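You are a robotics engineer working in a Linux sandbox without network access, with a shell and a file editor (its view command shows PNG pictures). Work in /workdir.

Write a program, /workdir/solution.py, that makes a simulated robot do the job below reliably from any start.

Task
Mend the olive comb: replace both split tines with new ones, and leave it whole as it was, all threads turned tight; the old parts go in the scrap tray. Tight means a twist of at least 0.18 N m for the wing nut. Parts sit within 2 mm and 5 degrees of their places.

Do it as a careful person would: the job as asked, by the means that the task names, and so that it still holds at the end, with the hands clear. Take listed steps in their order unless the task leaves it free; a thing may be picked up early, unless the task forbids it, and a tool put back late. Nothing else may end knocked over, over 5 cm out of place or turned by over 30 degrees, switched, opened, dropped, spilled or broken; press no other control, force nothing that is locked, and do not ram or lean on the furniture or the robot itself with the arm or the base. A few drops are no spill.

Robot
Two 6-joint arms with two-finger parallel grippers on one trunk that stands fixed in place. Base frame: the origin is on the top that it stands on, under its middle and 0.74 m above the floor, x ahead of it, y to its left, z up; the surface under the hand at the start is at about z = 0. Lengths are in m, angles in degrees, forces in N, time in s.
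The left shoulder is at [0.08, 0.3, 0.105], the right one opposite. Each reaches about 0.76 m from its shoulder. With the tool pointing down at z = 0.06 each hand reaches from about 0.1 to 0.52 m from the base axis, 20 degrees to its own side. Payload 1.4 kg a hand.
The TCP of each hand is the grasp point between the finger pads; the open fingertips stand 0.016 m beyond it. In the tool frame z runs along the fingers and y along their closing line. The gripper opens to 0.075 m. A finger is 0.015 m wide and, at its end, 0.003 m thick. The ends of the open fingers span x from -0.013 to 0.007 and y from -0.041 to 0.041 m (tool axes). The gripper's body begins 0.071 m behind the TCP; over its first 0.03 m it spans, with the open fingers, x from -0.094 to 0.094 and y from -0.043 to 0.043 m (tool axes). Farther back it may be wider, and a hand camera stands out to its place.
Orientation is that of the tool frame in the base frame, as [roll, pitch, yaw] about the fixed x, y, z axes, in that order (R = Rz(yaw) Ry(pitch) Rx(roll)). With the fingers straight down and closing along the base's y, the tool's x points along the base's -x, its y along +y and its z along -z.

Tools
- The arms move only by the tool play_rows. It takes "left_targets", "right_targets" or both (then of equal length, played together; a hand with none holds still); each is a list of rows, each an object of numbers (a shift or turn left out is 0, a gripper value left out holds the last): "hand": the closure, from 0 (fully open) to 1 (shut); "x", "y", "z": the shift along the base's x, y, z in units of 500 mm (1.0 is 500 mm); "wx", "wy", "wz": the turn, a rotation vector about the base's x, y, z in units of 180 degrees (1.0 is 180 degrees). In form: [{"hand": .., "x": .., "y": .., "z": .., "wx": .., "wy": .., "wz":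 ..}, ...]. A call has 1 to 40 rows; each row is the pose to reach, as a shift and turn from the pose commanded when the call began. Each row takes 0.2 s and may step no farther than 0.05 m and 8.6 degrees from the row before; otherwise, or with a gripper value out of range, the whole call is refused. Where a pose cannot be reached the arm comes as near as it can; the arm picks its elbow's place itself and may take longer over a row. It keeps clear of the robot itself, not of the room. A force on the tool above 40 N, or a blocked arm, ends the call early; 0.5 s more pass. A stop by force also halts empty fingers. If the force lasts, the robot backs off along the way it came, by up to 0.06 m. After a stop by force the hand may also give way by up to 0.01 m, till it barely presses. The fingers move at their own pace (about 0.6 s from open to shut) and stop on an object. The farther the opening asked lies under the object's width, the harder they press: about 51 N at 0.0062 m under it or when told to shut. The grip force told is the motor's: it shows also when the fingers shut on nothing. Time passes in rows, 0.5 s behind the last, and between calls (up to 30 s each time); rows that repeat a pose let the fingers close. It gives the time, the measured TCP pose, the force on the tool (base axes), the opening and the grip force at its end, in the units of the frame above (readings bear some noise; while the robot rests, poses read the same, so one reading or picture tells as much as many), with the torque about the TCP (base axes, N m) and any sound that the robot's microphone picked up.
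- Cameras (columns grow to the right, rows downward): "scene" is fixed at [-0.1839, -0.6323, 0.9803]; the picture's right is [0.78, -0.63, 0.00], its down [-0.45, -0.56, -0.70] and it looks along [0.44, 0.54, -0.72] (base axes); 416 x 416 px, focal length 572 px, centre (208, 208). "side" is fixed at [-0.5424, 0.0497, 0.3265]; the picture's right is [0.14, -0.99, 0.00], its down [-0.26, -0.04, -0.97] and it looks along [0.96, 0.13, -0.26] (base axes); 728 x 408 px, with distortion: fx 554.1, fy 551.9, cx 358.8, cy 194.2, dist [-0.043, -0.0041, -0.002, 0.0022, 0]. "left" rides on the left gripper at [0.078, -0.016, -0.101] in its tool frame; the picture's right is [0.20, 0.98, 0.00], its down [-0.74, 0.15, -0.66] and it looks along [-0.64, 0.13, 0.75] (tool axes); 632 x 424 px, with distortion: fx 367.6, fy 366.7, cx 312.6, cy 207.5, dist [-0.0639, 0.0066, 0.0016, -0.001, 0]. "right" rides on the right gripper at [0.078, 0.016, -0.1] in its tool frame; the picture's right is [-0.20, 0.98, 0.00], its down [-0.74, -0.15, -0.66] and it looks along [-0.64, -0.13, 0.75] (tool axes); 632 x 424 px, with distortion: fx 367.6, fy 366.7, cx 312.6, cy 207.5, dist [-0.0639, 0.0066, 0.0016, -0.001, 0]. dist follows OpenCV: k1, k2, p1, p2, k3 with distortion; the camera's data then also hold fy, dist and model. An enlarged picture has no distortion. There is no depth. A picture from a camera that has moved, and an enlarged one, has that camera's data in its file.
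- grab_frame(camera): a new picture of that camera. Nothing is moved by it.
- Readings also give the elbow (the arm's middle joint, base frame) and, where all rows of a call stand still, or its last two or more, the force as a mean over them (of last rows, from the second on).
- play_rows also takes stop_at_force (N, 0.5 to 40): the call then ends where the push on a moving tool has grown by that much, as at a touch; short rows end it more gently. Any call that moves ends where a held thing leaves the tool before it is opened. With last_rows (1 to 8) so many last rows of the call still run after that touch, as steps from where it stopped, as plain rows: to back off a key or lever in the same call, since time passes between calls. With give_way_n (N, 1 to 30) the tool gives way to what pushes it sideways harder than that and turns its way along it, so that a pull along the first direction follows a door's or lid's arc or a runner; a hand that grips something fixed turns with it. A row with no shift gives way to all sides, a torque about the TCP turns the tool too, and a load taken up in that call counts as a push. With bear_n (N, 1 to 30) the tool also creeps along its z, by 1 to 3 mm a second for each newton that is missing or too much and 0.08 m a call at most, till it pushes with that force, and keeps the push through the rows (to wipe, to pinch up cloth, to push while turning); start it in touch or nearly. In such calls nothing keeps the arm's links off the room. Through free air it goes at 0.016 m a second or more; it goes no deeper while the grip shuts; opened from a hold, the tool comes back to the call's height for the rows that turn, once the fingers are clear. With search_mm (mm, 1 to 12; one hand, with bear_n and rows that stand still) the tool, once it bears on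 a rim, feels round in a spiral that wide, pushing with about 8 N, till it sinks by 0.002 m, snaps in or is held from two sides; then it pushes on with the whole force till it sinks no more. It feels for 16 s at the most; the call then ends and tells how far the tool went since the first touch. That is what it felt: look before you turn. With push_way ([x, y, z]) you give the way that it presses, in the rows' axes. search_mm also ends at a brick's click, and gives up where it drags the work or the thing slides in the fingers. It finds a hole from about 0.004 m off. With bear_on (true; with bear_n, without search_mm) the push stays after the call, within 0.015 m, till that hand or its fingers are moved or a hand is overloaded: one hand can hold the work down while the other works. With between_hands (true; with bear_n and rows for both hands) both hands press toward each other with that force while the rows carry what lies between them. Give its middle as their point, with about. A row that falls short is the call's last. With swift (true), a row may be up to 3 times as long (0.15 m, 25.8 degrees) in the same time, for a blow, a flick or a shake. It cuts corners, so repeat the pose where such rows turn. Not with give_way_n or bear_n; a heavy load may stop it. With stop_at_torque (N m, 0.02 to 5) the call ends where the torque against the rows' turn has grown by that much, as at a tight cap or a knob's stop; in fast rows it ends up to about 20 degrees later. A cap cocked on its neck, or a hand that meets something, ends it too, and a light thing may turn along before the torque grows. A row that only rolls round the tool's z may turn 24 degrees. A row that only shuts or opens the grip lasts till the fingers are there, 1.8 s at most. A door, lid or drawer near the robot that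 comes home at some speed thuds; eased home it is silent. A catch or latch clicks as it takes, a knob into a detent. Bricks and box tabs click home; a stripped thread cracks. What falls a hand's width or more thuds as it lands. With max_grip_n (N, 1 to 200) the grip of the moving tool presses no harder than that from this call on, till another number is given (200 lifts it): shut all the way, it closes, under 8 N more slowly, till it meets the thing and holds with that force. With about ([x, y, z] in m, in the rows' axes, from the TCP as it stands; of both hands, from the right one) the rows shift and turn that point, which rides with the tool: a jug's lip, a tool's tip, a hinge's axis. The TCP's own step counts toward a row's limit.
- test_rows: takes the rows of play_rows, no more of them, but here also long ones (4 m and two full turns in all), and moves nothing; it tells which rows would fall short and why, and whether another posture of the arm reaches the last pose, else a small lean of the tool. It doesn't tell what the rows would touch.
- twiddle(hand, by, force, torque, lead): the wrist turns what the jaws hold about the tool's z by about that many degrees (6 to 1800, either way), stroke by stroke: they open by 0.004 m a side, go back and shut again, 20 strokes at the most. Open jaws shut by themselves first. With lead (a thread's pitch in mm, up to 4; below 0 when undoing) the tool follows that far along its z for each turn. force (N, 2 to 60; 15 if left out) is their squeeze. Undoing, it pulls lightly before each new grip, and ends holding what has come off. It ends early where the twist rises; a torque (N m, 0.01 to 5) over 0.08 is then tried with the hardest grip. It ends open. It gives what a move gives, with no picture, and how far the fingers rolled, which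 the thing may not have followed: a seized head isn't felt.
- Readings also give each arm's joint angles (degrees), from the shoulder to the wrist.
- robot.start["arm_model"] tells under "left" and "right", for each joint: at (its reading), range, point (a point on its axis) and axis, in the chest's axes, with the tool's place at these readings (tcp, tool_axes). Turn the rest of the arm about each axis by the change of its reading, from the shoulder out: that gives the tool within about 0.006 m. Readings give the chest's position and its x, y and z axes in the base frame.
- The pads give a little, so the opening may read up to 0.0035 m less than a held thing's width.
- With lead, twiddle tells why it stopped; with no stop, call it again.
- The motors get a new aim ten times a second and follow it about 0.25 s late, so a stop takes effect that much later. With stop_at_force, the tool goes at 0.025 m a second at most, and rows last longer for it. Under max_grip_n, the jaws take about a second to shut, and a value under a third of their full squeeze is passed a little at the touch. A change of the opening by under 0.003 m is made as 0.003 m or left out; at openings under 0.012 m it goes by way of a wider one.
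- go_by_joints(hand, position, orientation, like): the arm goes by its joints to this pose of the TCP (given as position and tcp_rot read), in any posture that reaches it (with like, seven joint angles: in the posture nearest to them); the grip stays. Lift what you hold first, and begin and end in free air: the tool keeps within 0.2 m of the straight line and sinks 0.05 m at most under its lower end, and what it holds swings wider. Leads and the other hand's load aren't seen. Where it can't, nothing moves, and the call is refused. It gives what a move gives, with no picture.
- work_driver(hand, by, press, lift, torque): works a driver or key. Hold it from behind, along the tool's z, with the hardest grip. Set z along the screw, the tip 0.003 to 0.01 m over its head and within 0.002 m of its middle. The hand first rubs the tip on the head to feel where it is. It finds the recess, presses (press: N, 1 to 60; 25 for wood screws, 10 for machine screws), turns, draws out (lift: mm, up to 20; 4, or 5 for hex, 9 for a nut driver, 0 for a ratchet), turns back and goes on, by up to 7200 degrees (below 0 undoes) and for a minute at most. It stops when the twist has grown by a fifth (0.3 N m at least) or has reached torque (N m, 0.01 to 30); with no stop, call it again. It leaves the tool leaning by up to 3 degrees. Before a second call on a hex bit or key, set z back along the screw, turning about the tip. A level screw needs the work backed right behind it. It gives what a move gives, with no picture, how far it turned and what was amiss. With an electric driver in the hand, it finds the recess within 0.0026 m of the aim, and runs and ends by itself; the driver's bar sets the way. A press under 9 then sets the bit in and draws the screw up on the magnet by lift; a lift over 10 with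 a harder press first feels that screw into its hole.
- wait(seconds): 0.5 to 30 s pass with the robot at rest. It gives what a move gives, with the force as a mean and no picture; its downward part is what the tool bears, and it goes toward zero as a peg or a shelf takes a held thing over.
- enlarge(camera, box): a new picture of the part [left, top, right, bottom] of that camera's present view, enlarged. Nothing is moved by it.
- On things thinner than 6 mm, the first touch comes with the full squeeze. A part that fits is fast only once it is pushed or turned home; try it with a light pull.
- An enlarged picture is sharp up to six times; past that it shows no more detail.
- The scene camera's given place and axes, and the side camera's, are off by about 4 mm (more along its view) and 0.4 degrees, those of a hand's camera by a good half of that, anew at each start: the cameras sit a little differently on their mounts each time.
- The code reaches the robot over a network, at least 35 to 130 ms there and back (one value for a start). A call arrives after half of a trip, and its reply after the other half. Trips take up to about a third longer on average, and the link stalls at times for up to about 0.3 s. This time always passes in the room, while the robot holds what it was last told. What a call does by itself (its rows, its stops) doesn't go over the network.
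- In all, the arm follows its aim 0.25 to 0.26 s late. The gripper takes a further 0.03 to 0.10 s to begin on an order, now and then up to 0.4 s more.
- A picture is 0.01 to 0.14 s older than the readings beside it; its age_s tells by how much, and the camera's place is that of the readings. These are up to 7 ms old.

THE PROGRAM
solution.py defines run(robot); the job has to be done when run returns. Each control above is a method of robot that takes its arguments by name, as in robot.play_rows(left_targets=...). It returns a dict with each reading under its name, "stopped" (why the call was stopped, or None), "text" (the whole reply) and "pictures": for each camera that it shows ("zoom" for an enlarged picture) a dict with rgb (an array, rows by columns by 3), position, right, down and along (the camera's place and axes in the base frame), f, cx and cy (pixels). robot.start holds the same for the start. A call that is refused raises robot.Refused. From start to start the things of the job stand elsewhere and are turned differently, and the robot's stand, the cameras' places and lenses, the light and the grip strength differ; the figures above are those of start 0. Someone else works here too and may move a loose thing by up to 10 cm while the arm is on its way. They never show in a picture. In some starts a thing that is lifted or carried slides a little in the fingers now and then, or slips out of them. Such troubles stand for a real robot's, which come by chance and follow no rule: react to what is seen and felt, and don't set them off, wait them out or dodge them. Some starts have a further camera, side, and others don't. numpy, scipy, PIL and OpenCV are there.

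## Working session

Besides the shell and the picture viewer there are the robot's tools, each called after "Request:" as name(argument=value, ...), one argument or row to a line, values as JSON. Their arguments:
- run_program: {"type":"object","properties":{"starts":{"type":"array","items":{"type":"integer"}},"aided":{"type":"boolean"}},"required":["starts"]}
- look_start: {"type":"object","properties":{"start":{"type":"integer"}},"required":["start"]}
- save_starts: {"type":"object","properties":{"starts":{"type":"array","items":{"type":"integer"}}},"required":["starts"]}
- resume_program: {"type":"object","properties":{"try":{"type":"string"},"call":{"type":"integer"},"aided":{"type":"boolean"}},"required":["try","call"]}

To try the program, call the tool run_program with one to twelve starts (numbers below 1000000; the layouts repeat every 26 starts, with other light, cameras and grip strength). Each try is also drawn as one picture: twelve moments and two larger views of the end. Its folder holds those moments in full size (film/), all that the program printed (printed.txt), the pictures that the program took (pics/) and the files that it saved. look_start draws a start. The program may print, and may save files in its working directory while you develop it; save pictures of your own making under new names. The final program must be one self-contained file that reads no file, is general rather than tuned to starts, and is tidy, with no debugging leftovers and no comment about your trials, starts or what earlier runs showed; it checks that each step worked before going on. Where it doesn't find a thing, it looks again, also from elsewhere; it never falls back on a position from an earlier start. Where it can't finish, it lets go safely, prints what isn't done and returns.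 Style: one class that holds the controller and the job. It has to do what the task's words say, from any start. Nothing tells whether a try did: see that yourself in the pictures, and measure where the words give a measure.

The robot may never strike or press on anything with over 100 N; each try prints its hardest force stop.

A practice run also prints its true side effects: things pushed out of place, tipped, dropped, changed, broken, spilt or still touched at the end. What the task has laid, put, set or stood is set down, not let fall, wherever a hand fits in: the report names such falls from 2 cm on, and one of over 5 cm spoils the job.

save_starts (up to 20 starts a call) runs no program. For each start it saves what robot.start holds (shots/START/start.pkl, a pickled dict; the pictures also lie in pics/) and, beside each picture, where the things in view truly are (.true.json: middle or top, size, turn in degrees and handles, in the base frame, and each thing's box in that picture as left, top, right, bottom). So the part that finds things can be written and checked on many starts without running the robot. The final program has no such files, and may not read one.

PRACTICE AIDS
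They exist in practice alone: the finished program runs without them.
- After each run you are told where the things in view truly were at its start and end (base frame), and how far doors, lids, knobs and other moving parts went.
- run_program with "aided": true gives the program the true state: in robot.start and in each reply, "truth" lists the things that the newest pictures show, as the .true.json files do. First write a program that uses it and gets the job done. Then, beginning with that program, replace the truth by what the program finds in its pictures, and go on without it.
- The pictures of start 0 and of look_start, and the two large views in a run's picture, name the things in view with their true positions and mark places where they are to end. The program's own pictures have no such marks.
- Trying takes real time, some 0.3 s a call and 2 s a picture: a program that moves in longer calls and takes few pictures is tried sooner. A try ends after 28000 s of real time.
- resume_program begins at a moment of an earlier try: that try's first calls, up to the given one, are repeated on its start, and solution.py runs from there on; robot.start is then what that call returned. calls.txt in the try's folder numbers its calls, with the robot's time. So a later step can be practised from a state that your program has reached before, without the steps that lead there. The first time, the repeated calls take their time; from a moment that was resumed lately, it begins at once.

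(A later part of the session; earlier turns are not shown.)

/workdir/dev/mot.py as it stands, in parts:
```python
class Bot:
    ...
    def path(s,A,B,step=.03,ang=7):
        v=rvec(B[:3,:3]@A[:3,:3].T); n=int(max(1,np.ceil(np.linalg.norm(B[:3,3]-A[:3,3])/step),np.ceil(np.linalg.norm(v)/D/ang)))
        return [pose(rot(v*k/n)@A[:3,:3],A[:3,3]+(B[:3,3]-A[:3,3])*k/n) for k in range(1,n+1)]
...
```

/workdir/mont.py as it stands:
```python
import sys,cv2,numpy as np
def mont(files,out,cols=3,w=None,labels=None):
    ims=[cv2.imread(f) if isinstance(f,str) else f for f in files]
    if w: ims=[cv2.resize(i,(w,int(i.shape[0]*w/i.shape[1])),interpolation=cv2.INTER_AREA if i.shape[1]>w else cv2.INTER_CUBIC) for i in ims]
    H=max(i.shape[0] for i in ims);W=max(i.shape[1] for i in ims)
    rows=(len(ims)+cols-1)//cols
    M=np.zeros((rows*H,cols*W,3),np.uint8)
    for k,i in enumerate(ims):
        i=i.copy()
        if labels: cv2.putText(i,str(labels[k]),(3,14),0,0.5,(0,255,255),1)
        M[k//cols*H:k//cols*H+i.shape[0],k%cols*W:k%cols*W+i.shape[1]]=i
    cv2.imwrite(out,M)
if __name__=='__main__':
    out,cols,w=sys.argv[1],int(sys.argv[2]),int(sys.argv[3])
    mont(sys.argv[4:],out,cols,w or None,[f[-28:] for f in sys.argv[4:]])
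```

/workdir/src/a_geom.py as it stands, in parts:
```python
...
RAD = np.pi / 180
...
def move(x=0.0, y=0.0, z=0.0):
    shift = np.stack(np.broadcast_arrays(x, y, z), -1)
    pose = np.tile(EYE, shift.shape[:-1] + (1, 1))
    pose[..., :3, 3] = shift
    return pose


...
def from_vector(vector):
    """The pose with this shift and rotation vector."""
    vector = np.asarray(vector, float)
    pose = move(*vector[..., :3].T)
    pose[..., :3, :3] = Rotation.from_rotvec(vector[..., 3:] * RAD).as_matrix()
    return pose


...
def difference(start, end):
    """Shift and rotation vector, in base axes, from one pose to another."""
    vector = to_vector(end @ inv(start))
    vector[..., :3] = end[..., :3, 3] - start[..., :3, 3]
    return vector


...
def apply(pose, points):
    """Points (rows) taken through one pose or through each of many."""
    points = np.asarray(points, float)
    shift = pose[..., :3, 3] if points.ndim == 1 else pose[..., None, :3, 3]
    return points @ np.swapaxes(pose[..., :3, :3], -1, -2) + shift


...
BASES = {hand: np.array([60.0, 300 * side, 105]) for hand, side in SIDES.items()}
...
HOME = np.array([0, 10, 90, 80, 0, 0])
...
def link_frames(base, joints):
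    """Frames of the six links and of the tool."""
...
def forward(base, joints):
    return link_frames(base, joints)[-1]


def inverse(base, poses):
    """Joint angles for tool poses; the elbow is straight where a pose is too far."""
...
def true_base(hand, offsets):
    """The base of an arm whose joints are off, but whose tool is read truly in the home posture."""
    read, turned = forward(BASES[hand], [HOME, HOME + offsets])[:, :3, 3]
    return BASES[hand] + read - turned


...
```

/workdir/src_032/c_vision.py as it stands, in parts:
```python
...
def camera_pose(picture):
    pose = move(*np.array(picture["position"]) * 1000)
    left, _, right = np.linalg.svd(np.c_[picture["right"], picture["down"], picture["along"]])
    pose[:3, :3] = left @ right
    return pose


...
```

```bash
cd /workdir && cat > gm.py <<'EOF'
from nu import *
D=pickle.load(open('views34.pkl','rb'))
def grav(q):
    # rough gravity torque (N m) on joints from point masses
    def pot(q):
        F=link_frames(np.zeros(3),q)
        return sum(m*apply(F[i],np.array(p,float))[...,2] for i,m,p in((1,1.4,(0,0,130)),(2,1.0,(120,0,55)),(3,.46,(40,0,30)),(4,.37,(0,0,20)),(5,.75,(70,0,0))))*9.81e-3
    n=pot(q[:,None]+.01*np.eye(7,6)); return (n[:,:6]-n[:,6:])/(.01*RAD)
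G0=grav(HOME[None]*1.)[0]
def tools(h,V,q,x,model):
    d=x[:6].copy(); e=x[12:]; dq=np.tile(d,(len(q),1)); base=true_base(h,d)+[0,0,e[2]]
    if 'b' in model: base=base+[e[0]*5,e[1]*5,e[2]*4]
    if 'g' in model: dq=dq+(grav(q)-G0)*e[3:9]*[0,.1,.1,1,1,1]
    if 'k' in model: dq=dq+(q-HOME)*e[9:15]*.01
    if 'l' in model: dq=dq+np.array([np.clip(v['lead']/.2,-1,1) for v in V])*e[15:21]*.2
    if 's' in model: dq=dq+np.sin((q-HOME)*RAD)*e[9:15]+(np.cos((q-HOME)*RAD)-1)*e[21:27]
    T=forward(base,q+dq)
    if 't' in model: T=T@from_vector(e[27:33])
    return T
def solve(h,V,model):
    q,seen,true=(np.array([v[k] for v in V]) for k in('q','seen','true')); mount=V[-1]['mount']
    at=np.array([move(np.clip(apply(inv(v['true']),v['read'][:3,3])[0],-105,105),0,50) for v in V])
    def errs(x): return difference(true@at,tools(h,V,q,x,model)@mount@from_vector(x[6:12])@seen@at)
    def f(x): return np.r_[(errs(x)/[1,1,1,.3,.3,.45]).ravel(),x[:6]/4,x[6:12]/[.7,.7,1.2,.25,.25,.25],x[12:]/1.5]
    s=least_squares(f,np.zeros(45),loss='soft_l1',f_scale=2); return s.x,errs(s.x),s.cost
if __name__=='__main__':
  for (run,h),V in D.items():
    if len(V)<20: continue
    print(run,h,len(V),'used',V[-1]['offsets'].round(1))
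    for model in sys.argv[1:]:
        x,e,c=solve(h,V,model); E=x[12:]; ex={'b':E[:3]*5,'g':E[4:9],'k':E[9:15],'l':E[15:21]*.2,'s':np.r_[E[9:15],E[21:27]],'t':E[27:33]}
        print('   %-4s'%model,'c %3.0f'%c,'rms',np.sqrt((e**2).mean(0)).round(1),'d',x[:6].round(1),*[ex[k].round(1) for k in model if k in ex and len(model)<3])
EOF
python3 gm.py - b g k l t 2>&1 | cut -c1-190
```

```text
034_start100 left 36 used [ 0.  -0.2  0.8 -2.7  1.9  0.4]
   -    c 196 rms [1.  1.5 2.2 0.5 0.5 0.5] d [-0.5 -0.4  0.6 -2.4  2.2 -0.8]
   b    c 175 rms [1.1 1.4 2.  0.5 0.5 0.5] d [-0.5 -0.2  0.6 -2.7  2.3  0.1] [0.2 2.1 0.7]
   g    c 186 rms [0.9 1.5 2.2 0.5 0.4 0.5] d [-0.6 -0.6  0.7 -2.4  2.3 -0.7] [-0.4 -0.8 -0.2  0.7  0. ]
   k    c 182 rms [0.9 1.6 2.1 0.5 0.4 0.5] d [-0.5 -0.6  0.4 -2.1  2.4 -0.7] [ 0.   0.5 -0.1 -0.6  0.7 -0.2]
   l    c 174 rms [0.8 1.2 2.3 0.5 0.5 0.5] d [-0.5 -0.4  0.4 -2.2  2.2 -0.9] [-0.2  0.   0.   0.   0.1 -0.1]
   t    c 177 rms [1.1 1.4 2.1 0.5 0.5 0.5] d [-0.5 -0.2  0.6 -2.6  2.3 -2.4] [-0.1  1.4  0.1  0.2 -0.   2.6]
034_start71 right 23 used [-0.  -0.2 -0.8  7.   0.6 -4. ]
   -    c 225 rms [5.4 1.3 1.9 0.3 0.7 0.3] d [-0.4  0.9  0.4  4.9  0.6 -3.5]
   b    c 202 rms [5.1 1.6 1.8 0.3 0.5 0.3] d [-1.   0.9 -0.   5.1  0.6 -4.1] [-3.  -4.4 -5.2]
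   g    c 218 rms [5.3 1.4 1.9 0.3 0.6 0.3] d [-0.4  0.9  0.4  5.   0.5 -3.7] [-0.4 -1.9  0.3 -0.5  0. ]
   k    c 205 rms [4.9 1.2 2.  0.3 0.5 0.5] d [ 0.1  1.3  0.   5.   0.5 -4. ] [-0.9 -0.5 -0.2  1.  -0.4 -0.3]
   l    c 218 rms [5.2 1.4 1.9 0.3 0.6 0.3] d [-0.4  0.9  0.5  4.9  0.5 -3.5] [-0.1 -0.1 -0.1 -0.1 -0.2 -0. ]
   t    c 212 rms [5.2 1.6 1.8 0.3 0.6 0.3] d [-0.6  1.1  0.1  5.   0.6 -0.5] [-1.  -2.6 -2.2  0.1  0.  -3.4]
034_start80 left 25 used [ 0.   0.7 -0.1 -1.8  0.7  0.8]
   -    c 138 rms [1.5 1.  2.5 0.6 0.4 0.4] d [-0.2 -0.3  0.2 -1.3  1.3  0.5]
   b    c 132 rms [1.5 1.  2.5 0.6 0.4 0.3] d [ 0.  -0.2 -0.4 -1.   1.3  0.9] [-1.   0.9 -1.6]
   g    c 129 rms [1.5 1.1 2.4 0.6 0.4 0.4] d [-0.2 -0.4  0.2 -1.5  1.5  0.5] [-0.3  1.2 -0.7 -0.8  0. ]
   k    c 119 rms [1.5 1.  2.2 0.5 0.4 0.4] d [-0.4 -0.1 -0.1 -1.5  1.5  0.6] [-0.7 -0.7 -1.3 -0.9 -0.7  0.4]
   l    c 112 rms [1.4 0.9 2.4 0.6 0.3 0.4] d [-0.2 -0.4  0.4 -1.6  1.2  0.7] [-0.1  0.2 -0.  -0.  -0.1 -0.2]
   t    c 132 rms [1.6 1.  2.4 0.6 0.4 0.4] d [-0.1 -0.1 -0.2 -1.2  1.3 -0.5] [-1.   0.2 -1.2  0.2 -0.1  1.4]
034_start91 left 28 used [-0.   0.1  0.2  2.2 -1.5  0.5]
   -    c 123 rms [1.  1.2 2.3 0.5 0.4 0.4] d [ 0.3 -0.4  0.5  1.9 -1.6  0.3]
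   b    c 115 rms [0.9 1.  2.3 0.5 0.4 0.3] d [ 0.4 -0.5  0.   2.3 -1.5 -0.2] [-0.5 -1.1  0.7]
   g    c 120 rms [1.  1.1 2.2 0.5 0.4 0.4] d [ 0.4 -0.4  0.4  1.8 -1.6  0.3] [ 0.5  0.4 -0.1 -0.3  0. ]
   k    c 113 rms [1.  1.2 2.2 0.4 0.4 0.3] d [ 0.5 -0.1  0.2  1.8 -1.6  0.3] [-0.6 -1.2  0.1  0.7 -0.1 -0.2]
   l    c 115 rms [1.  1.  2.3 0.5 0.4 0.3] d [ 0.4 -0.4  0.5  1.8 -1.6  0.2] [-0.1  0.1  0.  -0.1 -0.1 -0.1]
   t    c 116 rms [1.  1.  2.3 0.5 0.4 0.3] d [ 0.4 -0.4  0.3  2.  -1.6  1.1] [-0.1 -0.6 -0.2 -0.2  0.1 -1.3]
034_start93 right 22 used [0.  0.3 0.1 2.8 1.2 4.6]
   -    c 115 rms [1.  1.2 2.6 0.5 0.4 0.4] d [-0.4 -0.  -0.2  3.4  1.   4.6]
   b    c 113 rms [1.  1.  2.5 0.6 0.4 0.4] d [-0.3 -0.1  0.1  3.2  1.1  4.9] [0.7 0.8 0.4]
   g    c 106 rms [0.9 1.1 2.5 0.5 0.4 0.4] d [-0.6  0.1  0.1  2.9  1.   4.5] [ 0.8 -0.4 -0.6  0.4  0. ]
   k    c 108 rms [1.  1.1 2.5 0.5 0.4 0.3] d [-0.4  0.1 -0.4  3.4  1.   4.5] [-0.2 -1.4 -0.3 -1.1  0.2  0.2]
   l    c 106 rms [1.  0.9 2.5 0.5 0.3 0.4] d [-0.4 -0.  -0.1  3.4  1.1  4.6] [-0.1 -0.  -0.1 -0.2  0.   0.1]
   t    c 112 rms [1.  1.1 2.6 0.5 0.4 0.4] d [-0.4 -0.2  0.1  3.3  1.1  3.8] [-0.1  1.1 -0.1  0.1  0.3  0.9]
034_start95 left 28 used [ 0.  -0.4  0.6 -2.4  0.5  1.4]
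   -    c 122 rms [1.1 0.9 2.7 0.4 0.5 0.3] d [ 0.  -0.3  0.1 -2.   0.6  1.1]
   b    c 121 rms [1.1 0.8 2.7 0.4 0.5 0.3] d [ 0.  -0.3  0.1 -2.1  0.6  1.2] [-0.1  0.5  0.1]
   g    c 114 rms [1.  0.8 2.6 0.4 0.4 0.3] d [-0.1 -0.5  0.3 -2.1  0.7  1. ] [-0.5 -0.5 -0.2  0.3  0. ]
   k    c 113 rms [1.  0.8 2.6 0.4 0.4 0.3] d [-0.1 -0.6  0.5 -2.2  0.7  1. ] [-0.   0.3 -0.4 -0.7  0.3 -0.2]
   l    c 115 rms [1.  0.7 2.7 0.4 0.5 0.3] d [ 0.  -0.3  0.2 -2.   0.6  1. ] [-0.1 -0.   0.1  0.1  0.1 -0. ]
   t    c 121 rms [1.1 0.8 2.7 0.4 0.5 0.3] d [ 0.  -0.3  0.2 -2.1  0.6  0.6] [-0.2  0.1  0.5  0.1  0.   0.6]
034_start96 left 33 used [-0.  -0.1  0.2  6.1  2.2 -1.4]
   -    c 189 rms [4.2 4.  1.5 0.4 0.3 0.3] d [-0.2  0.2  0.2  5.8  1.4 -2.3]
   b    c 179 rms [4.2 3.8 1.5 0.4 0.3 0.3] d [-0.2  0.  -0.3  6.4  1.4 -1.7] [-0.7  1.2  0.9]
   g    c 184 rms [4.1 4.1 1.5 0.4 0.3 0.3] d [-0.3  0.2  0.   5.9  1.4 -2.2] [ 0.3  0.7 -0.1 -0.6  0. ]
   k    c 183 rms [4.1 4.2 1.5 0.4 0.3 0.3] d [-0.3  0.3 -0.1  6.   1.4 -2.2] [-0.1 -0.3  0.3  0.6 -0.4 -0.1]
   l    c 180 rms [4.1 4.1 1.3 0.4 0.3 0.2] d [-0.3  0.2  0.2  5.7  1.4 -2.3] [-0.  -0.1  0.1 -0.  -0.  -0.1]
   t    c 180 rms [4.2 3.9 1.5 0.4 0.3 0.3] d [-0.1  0.1  0.1  6.   1.4 -3.3] [-0.5  0.8 -0.7  0.2  0.1  1.6]
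034_start98 left 26 used [-0.  -0.1  0.1 -1.2  1.3  0.1]
   -    c 170 rms [1.1 0.8 3.  0.8 0.5 0.4] d [-0.3 -0.4  0.6 -1.7  1.4 -0.6]
   b    c 156 rms [1.2 0.8 2.8 0.8 0.4 0.4] d [ 0.  -0.1 -0.  -1.5  1.4 -0. ] [-1.2  2.4 -1.2]
   g    c 160 rms [1.1 0.8 2.8 0.8 0.5 0.4] d [-0.3 -0.5  0.9 -1.9  1.4 -0.5] [-0.7  1.5 -0.6 -0.3  0. ]
   k    c 157 rms [1.2 0.8 2.8 0.8 0.5 0.4] d [-0.5 -0.2 -0.2 -1.2  1.4 -0.4] [-0.6  0.6 -0.1 -0.7 -0.2  0.2]
   l    c 153 rms [1.  0.8 2.5 0.8 0.5 0.4] d [-0.4 -0.3  0.4 -1.5  1.5 -0.6] [-0.1 -0.1 -0.2 -0.1 -0.  -0.1]
   t    c 159 rms [1.2 0.8 2.8 0.8 0.4 0.4] d [-0.2 -0.1  0.4 -1.9  1.4 -2.7] [-0.2  1.2  0.  -0.1  0.1  2.7]
```

```bash
cd /workdir && cat > /tmp/g2.py <<'EOF'
import sys; sys.path.insert(0,'/workdir')
from gm import *
for key in (('034_start71','right'),('034_start96','left')):
    V=D[key]; x,e,c=solve(key[1],V,'-'); print(key)
    for v,r in zip(V,e):
        if v['n']<100 or np.abs(r[:3]).max()>3.5: print(v['n'],v['q'].round(0),r.round(1),'range %.0f'%norm(v['seen'][:3,3]))
EOF
python3 /tmp/g2.py; grep -E "^(1[0-9]|2[0-9]|[3-8][0-9]) [0-9]+ match right comb" runs/034_start71/log.txt | cut -c1-110 | tail -32
```

```text
('034_start71', 'right')
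16 [-14. -20. 155.  63.  74.  86.] [ 6.9 -3.6 -3.   0.4  0.6  0.2] range 370
19 [ 15.  16. 109.  76.  66.  56.] [-1.9 -2.9 -3.8 -0.4  1.9  0.3] range 349
22 [126. -12. 137.  70. -61. -59.] [ 0.4  1.8  0.  -0.  -0.1  0.6] range 337
25 [ 119.  -26.  154.   34.  -72. -107.] [12.6 -0.5 -1.6  0.1 -0.1 -0.4] range 323
40 [132. -28. 151.  64. -63. -75.] [ 6.7  1.6  0.3  0.2 -0.2  0.4] range 336
46 [ 111.  -39.  145.   50.  -52. -100.] [ 6.  -0.4 -0.3 -0.   0.2 -0.1] range 332
77 [115. -25. 126.  67. -47. -98.] [-1.9  1.4  1.6  0.2  0.4  0.1] range 347
88 [120. -35. 151.  46. -64. -95.] [ 9.6  0.3 -0.5  0.1 -0.2 -0. ] range 332
92 [ 83.  41.  46.  84.   4. -50.] [-1.8  0.1  0.7  0.1  1.1  0.2] range 219
94 [ 84.  36.  64.  71.   5. -49.] [-3.6  1.4  1.7  0.2  0.9  0.5] range 174
167 [  85.   29.   76.   71.    6. -109.] [-1.6  0.7  7.1  0.5  1.4  0.3] range 186
510 [129. -28. 161.  35. -74. -95.] [14.  -0.2 -0.1  0.4 -0.4 -0.2] range 316
522 [ 110.  -33.  137.   64.  -47. -107.] [ 4.   0.9  0.7 -0.2  0.2  0.1] range 317
562 [123. -18. 133.  67. -63. -75.] [ 4.7  0.9 -0.3 -0.1  0.1  0. ] range 351
('034_start96', 'left')
15 [ 76. -21. 139.  76. -54. -68.] [ 22.3 -22.6  -0.1  -0.8  -0.8   0.2] range 301
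21 [-70.   3. 133.  83.  47.  48.] [-0.3 -0.9 -0.8 -0.1  0.4  0. ] range 289
24 [-86.  12. 131.  82.  48.  51.] [-0.3 -1.9 -0.7 -0.1  0.5 -0.1] range 310
26 [-67. -21. 137.  75.  44.  79.] [ 6.2 -2.1 -0.2 -0.1 -0.3 -0.1] range 288
37 [-20.   4. 110.  61.  -1.  46.] [-0.2  0.8  0.6  0.2  0.   0.4] range 188
47 [ 48. -13. 112.  77. -20. 104.] [ 1.1 -0.3  0.3  0.2 -0.1  0.1] range 293
49 [ 49. -12. 122.  68. -19. 105.] [ 0.4  0.1  0.   0.2 -0.   0.1] range 269
59 [ 45. -16. 116.  63.  -7.  24.] [ 0.9  0.6  0.4  0.  -0.1  0.1] range 253
61 [ 44. -16. 125.  53.  -6.  22.] [ 1.1 -0.5  0.6  0.1 -0.2 -0.3] range 220
65 [ 42. -14. 122.  65. -13.  92.] [ 1.2 -1.3 -0.2  0.6 -0.1 -0. ] range 268
444 [ -0.  -1. 115.  60. -21.  90.] [ 0.1 -1.2  4.4 -1.8  0.6  0.3] range 153
540 [ -1.  -2. 120.  53. -19.  78.] [-2.9 -0.  -4.  -0.2  0.7  0.3] range 142
16 12 match right comb q 0.70 n 537 [12.   1.3 -3.7  0.7 -1.8 -0.5] True
16 12 match right comb q 0.70 n 538 [-4.1  5.1 -3.6  0.7 -1.8 -1.9] False
16 12 match right comb q 0.70 n 537 [ 0.  0. -0.  0. -0. -0.] False
19 16 match right comb q 0.78 n 507 [-12.9  -5.2   0.4  -0.9  -0.1  -0.3] True
19 16 match right comb q 0.78 n 507 [ 0. -0.  0. -0. -0. -0.] False
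22 23 match right comb q 0.74 n 655 [-9.5  5.9 12.6  1.3  2.6 -0.2] True
22 23 match right comb q 0.74 n 654 [ 0.  -0.2  0.1 -0.1 -0.  -0. ] False
25 26 match right comb q 0.73 n 628 [ 7.7 11.4  1.4  0.4  0.2 -0.9] True
25 26 match right comb q 0.73 n 629 [-0.  -0.  -0.  -0.1 -0.   0. ] False
27 30 match right comb q 0.76 n 603 [-6.2 -6.   3.1 -0.4  0.7  0.7] True
27 30 match right comb q 0.76 n 605 [ 0.  -0.   0.1 -0.  -0.  -0. ] False
40 40 match right comb q 0.74 n 660 [17.8 22.7  5.8  1.1  0.7 -0.2] True
40 40 match right comb q 0.74 n 660 [-0.7 -0.3  5.8  1.   0.7  0.2] False
40 40 match right comb q 0.74 n 660 [-0.  -0.  -0.  -0.1  0.   0. ] False
43 44 match right comb q 0.73 n 716 [ -5.7 -11.3   0.9  -0.6   0.4   0.2] True
43 44 match right comb q 0.73 n 715 [-0.  0.  0.  0.  0. -0.] False
46 47 match right comb q 0.75 n 686 [ 5.5  4.9  3.1  0.7 -0.2 -0.7] True
46 47 match right comb q 0.75 n 687 [ 0.  0.  0.  0.  0. -0.] False
60 58 match right comb q 0.74 n 640 [0.3 8.7 1.1 0.3 0.3 1. ] True
60 58 match right comb q 0.74 n 640 [ 0.5  0.6  1.1  0.3  0.3 -0.3] False
60 58 match right comb q 0.74 n 640 [ 0. -0.  0.  0.  0.  0.] False
77 71 match right comb q 0.76 n 690 [13.4  7.6  1.8 -0.3  0.3 -0.1] True
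77 71 match right comb q 0.76 n 690 [-2.1  1.   1.8 -0.4  0.4 -0.3] False
77 71 match right comb q 0.76 n 690 [ 0. -0.  0. -0. -0. -0.] False
80 76 match right comb q 0.74 n 634 [ 1.1 12.8  1.8  1.  -0.3  0.8] True
80 76 match right comb q 0.73 n 633 [-0.  0. -0. -0.  0.  0.] False
83 78 match right comb q 0.74 n 643 [-0.   3.9  1.3  0.9 -0.   0.1] True
83 78 match right comb q 0.74 n 643 [-0.  0. -0.  0.  0.  0.] False
86 81 match right comb q 0.75 n 695 [ 2.1  1.   3.1  0.7  0.2 -0.6] True
86 81 match right comb q 0.75 n 695 [-0.  0.  0.  0.  0.  0.] False
88 83 match right comb q 0.74 n 664 [ 3.   4.9 -0.5  0.4 -0.1 -0.4] True
88 83 match right comb q 0.74 n 665 [-0.  0. -0.  0.  0. -0.] False
```

```bash
cd /workdir && python3 - <<'EOF'
s=open('gm.py').read()
s=s.replace("    if 'b' in model: base","    if 'R' in model:\n        base=BASES[h]+[0,0,e[2]]; c=BASES[h]-true_base(h,d)\n        if 'c' in model: c=c+e[30:33]*5\n        q=inverse(BASES[h]+c,np.array([v['read'] for v in V]))\n    if 'b' in model: base")
s=s.replace("ex={'b'","ex={'c':E[30:33]*5,'b'").replace("if len(V)<20: continue","if len(V)<9: continue")
open('gm.py','w').write(s)
EOF
python3 gm.py - R Rc 2>&1 | cut -c1-150
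```

```text
034_start100 left 36 used [ 0.  -0.2  0.8 -2.7  1.9  0.4]
   -    c 196 rms [1.  1.5 2.2 0.5 0.5 0.5] d [-0.5 -0.4  0.6 -2.4  2.2 -0.8]
   R    c 202 rms [1.  1.5 2.3 0.5 0.5 0.5] d [-0.5 -0.4  0.5 -2.2  2.2 -0.8]
   Rc   c 181 rms [1.1 1.4 2.1 0.5 0.5 0.5] d [-0.5 -0.2  0.5 -2.5  2.3  0.1] [-0.1 -2.1 -0.6]
034_start71 right 23 used [-0.  -0.2 -0.8  7.   0.6 -4. ]
   -    c 225 rms [5.4 1.3 1.9 0.3 0.7 0.3] d [-0.4  0.9  0.4  4.9  0.6 -3.5]
   R    c 240 rms [5.3 1.3 2.5 0.3 0.6 0.4] d [-0.3  0.9  0.9  4.5  0.1 -3.2]
   Rc   c 196 rms [5.1 1.5 1.9 0.3 0.5 0.4] d [-1.   1.1  0.2  4.6  0.2 -4.2] [2.6 5.9 3.4]
034_start71 left 9 used [ 0.   0.1 -0.1 -1.6  0.3  6.3]
   -    c  32 rms [1.  1.  1.3 0.3 0.4 0.4] d [ 0.3 -0.1  0.6 -1.8  0.2  5.9]
   R    c  33 rms [1.  1.  1.3 0.3 0.4 0.4] d [ 0.2 -0.2  0.6 -1.7  0.3  5.9]
   Rc   c  17 rms [1.  0.4 0.6 0.2 0.3 0.4] d [ 0.4  0.4  0.4 -2.3  0.5  6.2] [-0.4 -4.3  1.3]
034_start80 left 25 used [ 0.   0.7 -0.1 -1.8  0.7  0.8]
   -    c 138 rms [1.5 1.  2.5 0.6 0.4 0.4] d [-0.2 -0.3  0.2 -1.3  1.3  0.5]
   R    c 139 rms [1.6 1.  2.5 0.6 0.4 0.4] d [-0.2 -0.4  0.3 -1.4  1.3  0.5]
   Rc   c 133 rms [1.6 1.  2.5 0.6 0.4 0.3] d [ 0.  -0.2 -0.2 -1.2  1.3  0.9] [ 1.  -1.   1.5]
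034_start80 right 15 used [-0.   0.4  0.4 -4.5  1.5 -0.6]
   -    c  68 rms [0.9 1.1 2.1 0.5 0.4 0.4] d [-0.9  0.2  0.7 -4.8  1.5 -0.5]
   R    c  66 rms [0.9 1.1 2.1 0.5 0.4 0.4] d [-0.9 -0.   0.7 -4.7  1.3 -0.4]
   Rc   c  64 rms [0.9 1.1 2.1 0.5 0.4 0.3] d [-1.   0.2  0.2 -4.4  1.3 -0.5] [0.7 1.1 1.7]
034_start91 left 28 used [-0.   0.1  0.2  2.2 -1.5  0.5]
   -    c 123 rms [1.  1.2 2.3 0.5 0.4 0.4] d [ 0.3 -0.4  0.5  1.9 -1.6  0.3]
   R    c 123 rms [1.  1.1 2.3 0.5 0.4 0.4] d [ 0.3 -0.5  0.4  1.9 -1.6  0.2]
   Rc   c 116 rms [0.9 1.  2.3 0.5 0.4 0.3] d [ 0.4 -0.5 -0.1  2.4 -1.6 -0.2] [ 0.6  1.1 -0.9]
034_start93 left 12 used [ 0.   0.3  0.8 -1.7 -0.9  2.6]
   -    c  51 rms [1.4 0.9 2.  0.4 0.4 0.2] d [ 0.2  0.2  0.3 -1.2 -1.1  2.3]
   R    c  52 rms [1.4 0.9 2.  0.4 0.4 0.2] d [ 0.2  0.2  0.2 -1.1 -1.1  2.3]
   Rc   c  44 rms [1.4 1.  1.7 0.4 0.3 0.2] d [ 0.3  0.8 -0.2 -1.4 -1.   2.5] [-1.  -3.3  2.1]
034_start93 right 22 used [0.  0.3 0.1 2.8 1.2 4.6]
   -    c 115 rms [1.  1.2 2.6 0.5 0.4 0.4] d [-0.4 -0.  -0.2  3.4  1.   4.6]
   R    c 117 rms [1.  1.1 2.6 0.6 0.4 0.4] d [-0.4 -0.2 -0.1  3.5  1.   4.7]
   Rc   c 115 rms [1.  1.1 2.6 0.6 0.4 0.4] d [-0.3 -0.2  0.2  3.2  1.   4.8] [-0.6 -0.5 -0.6]
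034_start95 left 28 used [ 0.  -0.4  0.6 -2.4  0.5  1.4]
   -    c 122 rms [1.1 0.9 2.7 0.4 0.5 0.3] d [ 0.  -0.3  0.1 -2.   0.6  1.1]
   R    c 127 rms [1.1 0.9 2.7 0.4 0.5 0.3] d [ 0.  -0.3  0.1 -1.9  0.6  1. ]
   Rc   c 125 rms [1.1 0.8 2.7 0.4 0.5 0.3] d [ 0.  -0.3  0.1 -2.   0.6  1.3] [ 0.  -0.6 -0.3]
034_start96 left 33 used [-0.  -0.1  0.2  6.1  2.2 -1.4]
   -    c 189 rms [4.2 4.  1.5 0.4 0.3 0.3] d [-0.2  0.2  0.2  5.8  1.4 -2.3]
   R    c 216 rms [4.  3.9 1.8 0.4 0.4 0.3] d [-0.3 -0.  -0.2  6.4  1.3 -1.9]
   Rc   c 213 rms [4.  3.9 1.8 0.4 0.4 0.3] d [-0.3 -0.2 -0.5  6.9  1.3 -1.9] [ 0.7 -0.3 -3.2]
034_start98 left 26 used [-0.  -0.1  0.1 -1.2  1.3  0.1]
   -    c 170 rms [1.1 0.8 3.  0.8 0.5 0.4] d [-0.3 -0.4  0.6 -1.7  1.4 -0.6]
   R    c 171 rms [1.1 0.8 3.  0.8 0.5 0.4] d [-0.3 -0.4  0.7 -1.7  1.5 -0.6]
   Rc   c 157 rms [1.2 0.8 2.8 0.8 0.4 0.4] d [ 0.  -0.   0.3 -1.8  1.5 -0. ] [ 1.1 -2.6  1.1]
```

```bash
cd /workdir && cat > /tmp/g2.py <<'EOF'
import sys; sys.path.insert(0,'/workdir')
from gm import *
for key in (('034_start71','right'),('034_start96','left')):
    V=D[key]; x,e,c=solve(key[1],V,'-'); print(key); q=np.array([v['q'] for v in V]); T=tools(key[1],V,q,x,'-')
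    for v,r,t in sorted(zip(V,e,T),key=lambda a:norm(a[2][:3,3]-a[0]['read'][:3,3]))[-16:]:
        true=v['true']@inv(v['seen'])@inv(V[-1]['mount']@from_vector(x[6:12])); a=difference(v['read'],true); b=difference(v['read'],t)
        print('%3d'%v['n'],v['q'].round(0),'read',v['read'][:3,3].round(),'true',a[:3].round(1),'%.0f'%norm(a[:3]),'model',b[:3].round(1),'%.0f'%norm(b[:3]))
EOF
python3 /tmp/g2.py
```

```text
('034_start71', 'right')
482 [124.  -9. 136.  70. -56. -69.] read [108. -82. 144.] true [29.3 -6.7 -6.1] 31 model [28.  -5.2 -5.4] 29
 40 [132. -28. 151.  64. -63. -75.] read [ 112. -107.  147.] true [20.8 -3.8 -7. ] 22 model [27.9 -3.4 -7.4] 29
 88 [120. -35. 151.  46. -64. -95.] read [130. -85. 164.] true [ 16.4  -3.3 -12.5] 21 model [ 25.7  -3.2 -13.4] 29
573 [ 104.  -29.  136.   53.  -50. -106.] read [160. -63. 186.] true [ 21.1  -7.3 -17.2] 28 model [ 24.   -6.8 -16.8] 30
 46 [ 111.  -39.  145.   50.  -52. -100.] read [146. -82. 177.] true [ 18.5  -5.2 -16.3] 25 model [ 24.8  -5.5 -16.3] 30
522 [ 110.  -33.  137.   64.  -47. -107.] read [142. -86. 174.] true [ 20.6  -9.3 -16.3] 28 model [ 25.1  -8.1 -15.1] 30
460 [ 106.  -31.  125.   74.  -37. -108.] read [136. -84. 203.] true [ 23.3 -11.5 -17.4] 31 model [ 24.6  -9.6 -15.6] 31
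471 [ 101.  -31.  132.   60.  -38. -108.] read [155. -71. 178.] true [ 23.8 -11.2 -18.8] 32 model [ 23.5  -9.6 -17.2] 31
 77 [115. -25. 126.  67. -47. -98.] read [115. -56. 206.] true [ 26.9  -7.7 -16.4] 32 model [ 26.2  -6.9 -14.5] 31
167 [  85.   29.   76.   71.    6. -109.] read [119. 126.  85.] true [ 21.3 -18.5 -22.6] 36 model [ 20.1 -18.  -15.5] 31
 92 [ 83.  41.  46.  84.   4. -50.] read [133. 141. 137.] true [ 22.7 -17.1 -14.8] 32 model [ 22.3 -17.2 -14.3] 32
533 [ 118.  -26.  120.   73.  -44. -108.] read [ 93. -51. 232.] true [ 27.   -6.9 -17.3] 33 model [ 26.4  -6.7 -16. ] 32
 94 [ 84.  36.  64.  71.   5. -49.] read [121. 133.  92.] true [ 25.6 -19.6 -15.5] 36 model [ 22.5 -18.3 -13.8] 32
100 [78. 37. 62. 73. -5. 64.] read [125. 139.  96.] true [ 19.9 -22.7 -14.4] 33 model [ 19.  -22.2 -13.9] 32
380 [ 72. -13. 119.  34. -21.  31.] read [201.   9. 148.] true [ 19.8 -17.7 -22.8] 35 model [ 17.7 -17.9 -23.3] 34
384 [ 71. -14. 127.  26. -20.  31.] read [200.   4. 114.] true [ 18.3 -18.  -22.5] 34 model [ 17.3 -18.5 -23.3] 34
('034_start96', 'left')
222 [  4. -49. 142.  40.  34. -32.] read [262. 389. 146.] true [  4.6  -1.5 -17.7] 18 model [  5.5  -1.  -17.1] 18
 65 [ 42. -14. 122.  65. -13.  92.] read [230. 462.  97.] true [  0.9 -15.6  -6.4] 17 model [  2.  -17.3  -6.5] 19
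113 [ 49. -13. 125.  61.  10. -81.] read [224. 469.  84.] true [  5.2 -18.   -7.7] 20 model [  6.4 -17.3  -6.8] 20
 47 [ 48. -13. 112.  77. -20. 104.] read [231. 465. 136.] true [  2.6 -18.3  -6.9] 20 model [  3.5 -18.9  -6.5] 20
 59 [ 45. -16. 116.  63.  -7.  24.] read [227. 464. 134.] true [  4.1 -19.   -7.7] 21 model [  4.9 -18.4  -7.2] 20
330 [-54. -14. 132.  71.  46.  85.] read [283. 249. 145.] true [15.9 13.6  2.2] 21 model [15.9 12.5  2.7] 20
 61 [ 44. -16. 125.  53.  -6.  22.] read [228. 465.  96.] true [  3.8 -17.8  -8.2] 20 model [  4.7 -18.4  -7.6] 20
544 [ 50. -14. 115.  69.  10. -67.] read [220. 474. 131.] true [  6.9 -18.2  -7.9] 21 model [  7.3 -17.8  -7.1] 21
 49 [ 49. -12. 122.  68. -19. 105.] read [228. 468.  94.] true [  3.2 -19.4  -6.5] 21 model [  3.6 -19.4  -6.4] 21
582 [ 47. -14. 129.  49.  -8.  34.] read [220. 472.  68.] true [  6.9 -18.8  -4. ] 20 model [  4.9 -19.5  -7. ] 21
559 [ 49. -14. 129.  47.   2. -15.] read [219. 472.  69.] true [  8.9 -18.5  -6. ] 21 model [  6.6 -19.1  -7.1] 21
566 [ 48. -14. 129.  47.  -2.   4.] read [219. 472.  69.] true [  8.3 -18.9  -5.7] 21 model [  6.1 -19.4  -7.1] 22
 26 [-67. -21. 137.  75.  44.  79.] read [246. 236. 138.] true [13.6 16.1  4.5] 22 model [19.3 14.3  4.2] 24
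 15 [ 76. -21. 139.  76. -54. -68.] read [244. 379. 160.] true [-0.3  7.  -2.5] 7 model [ 20.4 -14.1  -2.6] 25
 21 [-70.   3. 133.  83.  47.  48.] read [238. 236. 127.] true [21.7  8.3 12.4] 26 model [22.1  7.5 11.8] 26
 24 [-86.  12. 131.  82.  48.  51.] read [215. 177. 110.] true [24.5  7.7 12.8] 29 model [24.7  6.  12.7] 28
```

```bash
cd /workdir && python3 mont.py v/a.png 3 520 runs/034_start71/k/0{025,088,510,022,077}.jpg runs/034_start96/k/0015.jpg
```

```text
(no output)
```

View /workdir/v/a.png

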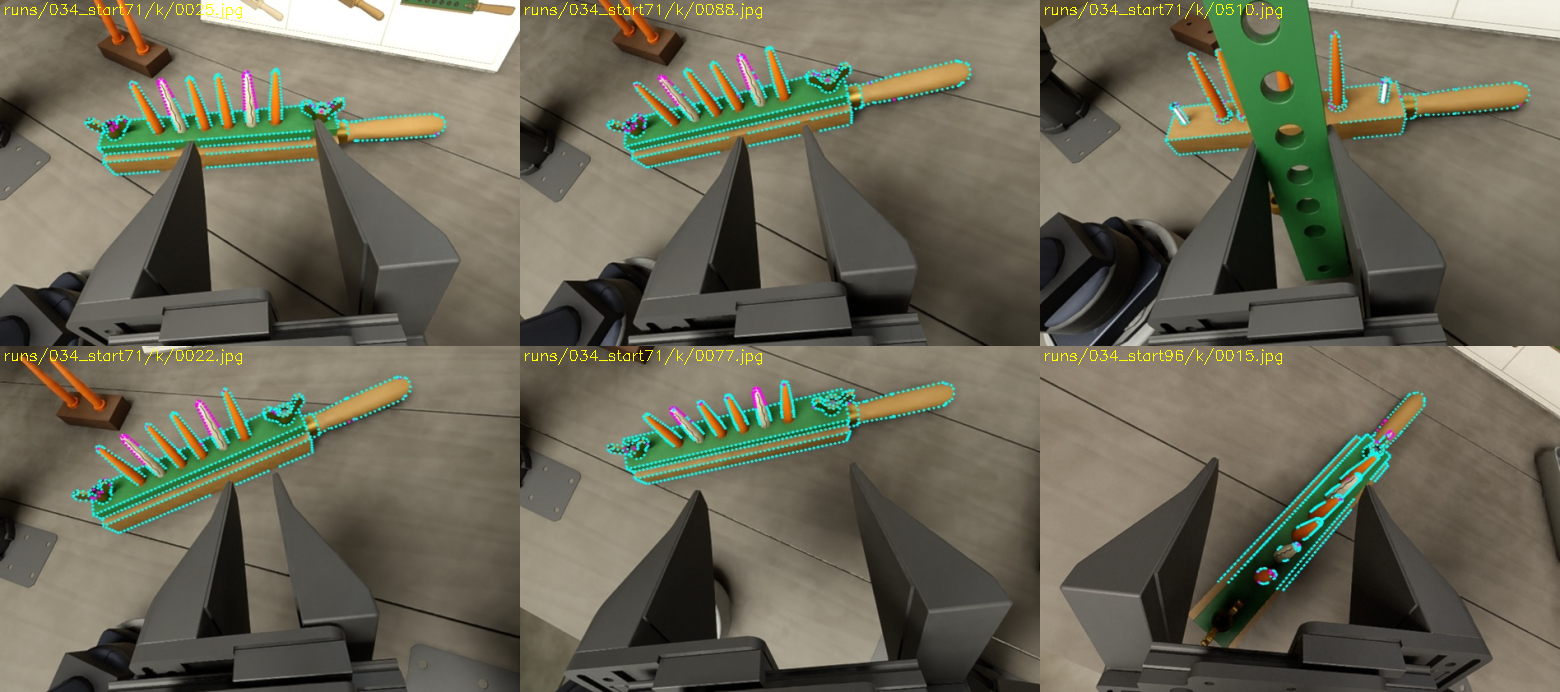

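```bash
cd /workdir && cat > /tmp/g3.py <<'EOF'
import sys; sys.path.insert(0,'/workdir')
from gm import *
for run,h,ns in (('034_start71','right',(16,19,22,25,40,77,88,92,510,460)),('034_start96','left',(15,21,24,26,47,330))):
    for n in ns:
        k=pickle.load(open(f'runs/{run}/k/{n:04d}.pkl','rb')); s=k['state']; R=move(*np.array(s[h+'_position'])*1e3); R[:3,:3]=Rotation.from_euler('xyz',s[h+'_tcp_rot'],True).as_matrix()
        q=inverse(BASES[h],R); j=np.array(s[h+'_joint angles']); a=k['arms'][h]
        print(n,q.round(1),j.round(1),'elbow',(np.array(s[h+'_elbow'])*1e3-link_frames(BASES[h],q)[2][:3,3]).round(0),'aim-read',difference(R,a.aim).round(1)[:3],s[h+'_ft_force'])
EOF
python3 /tmp/g3.py
```

```text
16 [-14.4 -20.  155.   62.6  74.3  86.2] [-14.4 -20.    0.  155.   62.5  15.7  86.2] elbow [0. 0. 0.] aim-read [ 1.3 -1.   0.1] [1.7, -2.1, 0.9]
19 [ 15.3  15.8 108.6  76.1  65.8  56. ] [ 15.3  15.8   0.  108.6  76.1  24.3  56. ] elbow [ 1. -0. -0.] aim-read [-1.3  0.2 -0.2] [-4.8, 0.7, 0.4]
22 [126.1 -12.1 137.3  69.6 -61.  -59.1] [126.1 -12.1   0.  137.3  69.7 151.  -59. ] elbow [ 0.  1. -0.] aim-read [-1.3  0.   0.7] [0.4, 0.4, 0.7]
25 [ 119.4  -26.5  153.9   34.1  -72.2 -106.7] [ 119.4  -26.5    0.   154.    34.1  162.2 -106.7] elbow [-0.  0. -0.] aim-read [ 1.2 -1.7  0.2] [-2.4, -0.4, 0.8]
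40 [131.6 -28.3 150.6  64.3 -62.9 -75.4] [131.6 -28.3   0.  150.6  64.3 152.8 -75.4] elbow [ 0. -1.  0.] aim-read [-1.1  0.6  1. ] [1.2, -0.2, -1.2]
77 [114.6 -24.8 125.8  67.  -46.9 -98. ] [114.6 -24.8   0.  125.9  67.  136.9 -98. ] elbow [ 0. -0.  0.] aim-read [-0.8  1.7  2.3] [-1.5, -0.5, -1.7]
88 [120.3 -34.7 151.5  46.5 -64.3 -95. ] [120.4 -34.6   0.  151.5  46.7 154.3 -94.7] elbow [0. 0. 0.] aim-read [ 0.5 -1.5 -1. ] [-2.3, 0.0, 1.7]
92 [ 83.3  40.7  45.6  83.7   4.3 -49.9] [ 83.4  40.7   0.   45.7  83.6  85.7 -49.9] elbow [-0.  0. -0.] aim-read [ 1.2 -0.6 -3.4] [-1.3, -7.7, -3.5]
510 [129.2 -28.  161.3  34.5 -74.3 -94.7] [129.1 -28.    0.  161.4  34.4 164.3 -94.8] elbow [ 1. -0. -0.] aim-read [ 1.1 -0.9  3.9] [-3.1, 1.8, -0.8]
460 [ 106.4  -31.2  124.5   73.6  -37.1 -108. ] [ 106.5  -31.2    0.   124.5   73.6  127.2 -107.9] elbow [ 0. -0.  0.] aim-read [0.4 4.3 4.4] [-1.7, 0.1, -0.3]
15 [ 76.  -20.9 138.7  75.9 -54.4 -67.6] [-75.9 -20.9   0.  138.8  75.9  35.5  67.7] elbow [-0. -0.  0.] aim-read [ 0.8 -1.   1. ] [-0.4, 2.2, 0.2]
21 [-69.7   3.1 133.   83.2  47.4  47.9] [ 69.7   3.1   0.  133.   83.2 137.4 -47.9] elbow [0. 0. 0.] aim-read [ 2.1 -0.5  2.4] [-1.9, 1.6, -0.6]
24 [-85.8  12.  131.5  82.5  47.6  51.1] [ 85.9  12.    0.  131.5  82.5 137.6 -51.1] elbow [-1.  1. -0.] aim-read [ 0.9 -0.3 -0. ] [1.0, 0.3, 2.0]
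26 [-66.8 -20.6 136.7  75.4  43.6  78.7] [ 66.8 -20.6   0.  136.8  75.3 133.6 -78.7] elbow [-0. -0. -0.] aim-read [-1.1  0.6 -2.7] [-1.3, 0.8, 0.1]
47 [ 47.8 -12.7 112.4  77.3 -19.7 104.2] [ -47.8  -12.6    0.   112.4   77.3   70.3 -104.2] elbow [0. 0. 0.] aim-read [ 0.  -1.6 -0.6] [1.0, 0.0, 1.8]
330 [-53.9 -14.3 131.9  70.9  45.9  85.1] [ 53.9 -14.3   0.  131.9  70.8 136.  -85.2] elbow [-0.  0.  0.] aim-read [2.5 0.8 4.4] [1.1, -1.6, 1.0]
```

```bash
cd /workdir && sed -n 1,48p runs/034_start96/log.txt | grep -E "left|offsets|fingers" | cut -c1-130; python3 - <<'EOF'
import pickle
for n,k,a,r in pickle.load(open('/workdir/runs/034_start96/calls.pkl','rb'))[8:22]:
    t=r.get('truth') or []
    if isinstance(t,dict): t=t.get('things',[])
    print(n,k,r.get('time_s'),r.get('left_position'),[(x['centre'],x['yaw']) for x in t if x['name']=='olive comb'])
EOF
```

```text
14 10 fingers q 0.70 [-1.64 -2.09  3.15  0.03 -0.07  0.02]
15 10 match left comb q 0.79 n 465 [-18.4  14.6  -0.9   6.6   4.2  -0.3] True
15 10 spot left comb 0.45 [248. 355. -61.]
15 10 match left comb q 0.79 n 465 [-0.7  5.1 -0.6  6.6  4.2 -0.7] False
15 10 spot left comb 0.35 [247. 354. 119.]
15 10 match left comb q 0.79 n 417 [ 1.6 -6.1 -0.5 -6.7 -4.4 -0.6] False
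15 10 spot left comb 0.21 [282. 291. 121.]
15 10 match left comb q 0.80 n 521 [-0.1  0.1  0.2  0.1  0.1 -0. ] False
15 10 offsets 1 [-0.    0.11  0.24  3.91  1.19 -4.23 -0.18] cost 2.6 1.6
17 18 fingers q 0.67 [-1.88 -2.31  3.04 -0.07  0.01 -0.02]
18 18 match left comb q 0.75 n 758 [  7.4 -18.   -7.4  -0.6  -3.5  -0.3] True
18 18 match left comb q 0.75 n 765 [-0.  0. -0.  0. -0. -0.] False
18 18 offsets 2 [ 0.    0.07  0.27  5.93  2.21 -1.4  -0.01] cost 14.0 2.4
20 20 fingers q 0.63 [-1.68 -2.37  3.11 -0.09 -0.07  0.02]
21 20 match left comb q 0.77 n 579 [-3.4 -2.   1.1 -0.1  0.4  0.2] True
21 20 match left comb q 0.77 n 578 [-0.  0. -0. -0. -0.  0.] False
21 20 offsets 3 [-0.   -0.09 -0.17  6.48  2.31 -1.48 -0.03] cost 17.7 2.6
23 23 fingers q 0.62 [-1.64 -2.39  2.92 -0.12 -0.08  0.02]
24 23 match left comb q 0.75 n 721 [ 0.8 -1.5  0.7 -0.1  0.3 -0. ] True
24 23 match left comb q 0.75 n 723 [ 0.  0. -0.  0. -0. -0.] False
24 23 offsets 4 [ 0.    0.04  0.29  5.8   2.29 -1.47 -0.35] cost 19.5 2.6
26 26 match left comb q 0.76 n 665 [ 1.2  5.8  0.7  0.9 -0.2  0.3] True
26 26 match left comb q 0.76 n 665 [-0.  0.  0.  0. -0.  0.] False
26 26 offsets 5 [-0.   -0.09  0.18  6.06  2.2  -1.41 -0.08] cost 30.7 5.0
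28 30 match left leaflet q 0.68 n 138 [-1.1 12.5 -2.1  0.1  0.4  0.4] False
9 go_by_joints 3.7 [0.1888, 0.6281, 0.091] [([0.28, 0.275, 0.026], -61.0)]
10 play_rows 4.9 [0.1888, 0.6281, 0.091] [([0.28, 0.275, 0.026], -61.0)]
11 play_rows 6.2 [0.1888, 0.6281, 0.091] [([0.28, 0.275, 0.026], -61.0)]
12 go_by_joints 7.1 [0.1887, 0.6281, 0.091] [([0.28, 0.275, 0.026], -61.0)]
13 play_rows 10.3 [0.2436, 0.3794, 0.1605] [([0.28, 0.275, 0.026], -61.0)]
14 enlarge None None [([0.28, 0.275, 0.026], -61.0)]
15 enlarge None None [([0.28, 0.275, 0.026], -61.0)]
16 play_rows 17.8 [0.2216, 0.2039, 0.1156] [([0.28, 0.275, 0.026], -61.0)]
17 enlarge None None [([0.28, 0.275, 0.026], -61.0)]
18 enlarge None None [([0.28, 0.275, 0.026], -61.0)]
19 play_rows 20.1 [0.2378, 0.2358, 0.1266] [([0.28, 0.275, 0.026], -61.0)]
20 enlarge None None [([0.28, 0.275, 0.026], -61.0)]
21 enlarge None None [([0.28, 0.275, 0.026], -61.0)]
22 play_rows 22.6 [0.2152, 0.177, 0.11] [([0.28, 0.275, 0.026], -61.0)]
```

```bash
cd /workdir && cat > /tmp/g4.py <<'EOF'
import sys; sys.path.insert(0,'/workdir')
from gm import *
for key in (('034_start71','right'),('034_start96','left')):
    run,h=key; V=D[key]; x,e,c=solve(h,V,'-')
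    for v,r in zip(V,e):
        k=pickle.load(open(f'runs/{run}/k/{v["n"]:04d}.pkl','rb')); p=k['pic']; d=difference(v['read']@v['given'],camera_pose(p))
        if np.abs(r[:2]).max()>3 or np.abs(d).max()>.6: print(v['n'],r.round(1),'pic-read',d.round(1),{a:b for a,b in p.items() if a in('age_s','f','cx','cy')})
EOF
python3 /tmp/g4.py
```

```text
16 [ 6.9 -3.6 -3.   0.4  0.6  0.2] pic-read [ 0.9 -0.1 -0.6 -0.   0.3 -0.1] {'f': 338.1, 'cx': 311.0, 'cy': 207.2, 'age_s': 0.035}
19 [-1.9 -2.9 -3.8 -0.4  1.9  0.3] pic-read [-1.  -0.3 -0.   0.  -0.2  0.2] {'f': 338.1, 'cx': 311.0, 'cy': 207.2, 'age_s': 0.018}
25 [12.6 -0.5 -1.6  0.1 -0.1 -0.4] pic-read [-0.2 -0.2 -0.1 -0.1  0.   0. ] {'f': 338.1, 'cx': 311.0, 'cy': 207.2, 'age_s': 0.034}
40 [ 6.7  1.6  0.3  0.2 -0.2  0.4] pic-read [ 0.   0.1 -0.  -0.1  0.1  0. ] {'f': 338.1, 'cx': 311.0, 'cy': 207.2, 'age_s': 0.04}
46 [ 6.  -0.4 -0.3 -0.   0.2 -0.1] pic-read [-0.3 -0.1 -0.3 -0.   0.   0.2] {'f': 338.1, 'cx': 311.0, 'cy': 207.2, 'age_s': 0.038}
88 [ 9.6  0.3 -0.5  0.1 -0.2 -0. ] pic-read [-0.2 -0.5 -0.3 -0.   0.1  0.1] {'f': 338.1, 'cx': 311.0, 'cy': 207.2, 'age_s': 0.043}
94 [-3.6  1.4  1.7  0.2  0.9  0.5] pic-read [-0.1 -0.2 -0.2  0.1  0.1  0. ] {'f': 338.1, 'cx': 311.0, 'cy': 207.2, 'age_s': 0.043}
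100 [-1.3  0.5  0.6  0.1  0.7 -0.3] pic-read [ 0.6  0.4  0.6  0.1 -0.2 -0.2] {'f': 338.1, 'cx': 311.0, 'cy': 207.2, 'age_s': 0.035}
510 [14.  -0.2 -0.1  0.4 -0.4 -0.2] pic-read [ 0.1 -0.2 -0.6 -0.2 -0.1  0.1] {'f': 338.1, 'cx': 311.0, 'cy': 207.2, 'age_s': 0.026}
522 [ 4.   0.9  0.7 -0.2  0.2  0.1] pic-read [ 0.3  0.1 -0.2 -0.1  0.1 -0. ] {'f': 338.1, 'cx': 311.0, 'cy': 207.2, 'age_s': 0.021}
562 [ 4.7  0.9 -0.3 -0.1  0.1  0. ] pic-read [-0.1  0.  -0.4 -0.1  0.   0. ] {'f': 338.1, 'cx': 311.0, 'cy': 207.2, 'age_s': 0.038}
15 [ 22.3 -22.6  -0.1  -0.8  -0.8   0.2] pic-read [-0.5 -0.2 -0.2  0.  -0.1 -0. ] {'f': 338.1, 'cx': 311.0, 'cy': 207.2, 'age_s': 0.034}
26 [ 6.2 -2.1 -0.2 -0.1 -0.3 -0.1] pic-read [-0.1  0.2 -1.1 -0.1  0.2  0.1] {'f': 338.1, 'cx': 311.0, 'cy': 207.2, 'age_s': 0.032}
113 [ 1.2  0.7  0.9  0.1  0.  -0.1] pic-read [-0.6 -0.   0.  -0.  -0.  -0.1] {'f': 338.1, 'cx': 311.0, 'cy': 207.2, 'age_s': 0.03}
130 [-0.3 -0.8  0.5 -0.   0.2  0.2] pic-read [ 1.  -0.8  0.3  0.1 -0.2 -0.3] {'f': 338.1, 'cx': 311.0, 'cy': 207.2, 'age_s': 0.046}
205 [ 0.3  0.7 -0.   0.1 -0.3 -0.1] pic-read [ 0.2  0.2  0.6  0.1  0.  -0. ] {'f': 338.1, 'cx': 311.0, 'cy': 207.2, 'age_s': 0.025}
281 [ 1.4 -0.3  0.5  0.1 -0.1 -0.2] pic-read [-0.4  0.7  0.1 -0.   0.  -0.1] {'f': 338.1, 'cx': 311.0, 'cy': 207.2, 'age_s': 0.05}
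319 [-0.6 -0.7  0.8  0.2 -0.   0. ] pic-read [-0.1 -0.7 -0.5  0.1  0.1 -0. ] {'f': 338.1, 'cx': 311.0, 'cy': 207.2, 'age_s': 0.03}
330 [-0.1 -1.   0.5  0.1  0.1  0. ] pic-read [-0.2 -0.8 -0.2  0.  -0.  -0. ] {'f': 338.1, 'cx': 311.0, 'cy': 207.2, 'age_s': 0.047}
437 [ 0.  -1.5 -0.8  0.2  0.3  0.4] pic-read [-0.6  0.6  0.4 -0.1  0.  -0.1] {'f': 338.1, 'cx': 311.0, 'cy': 207.2, 'age_s': 0.035}
```

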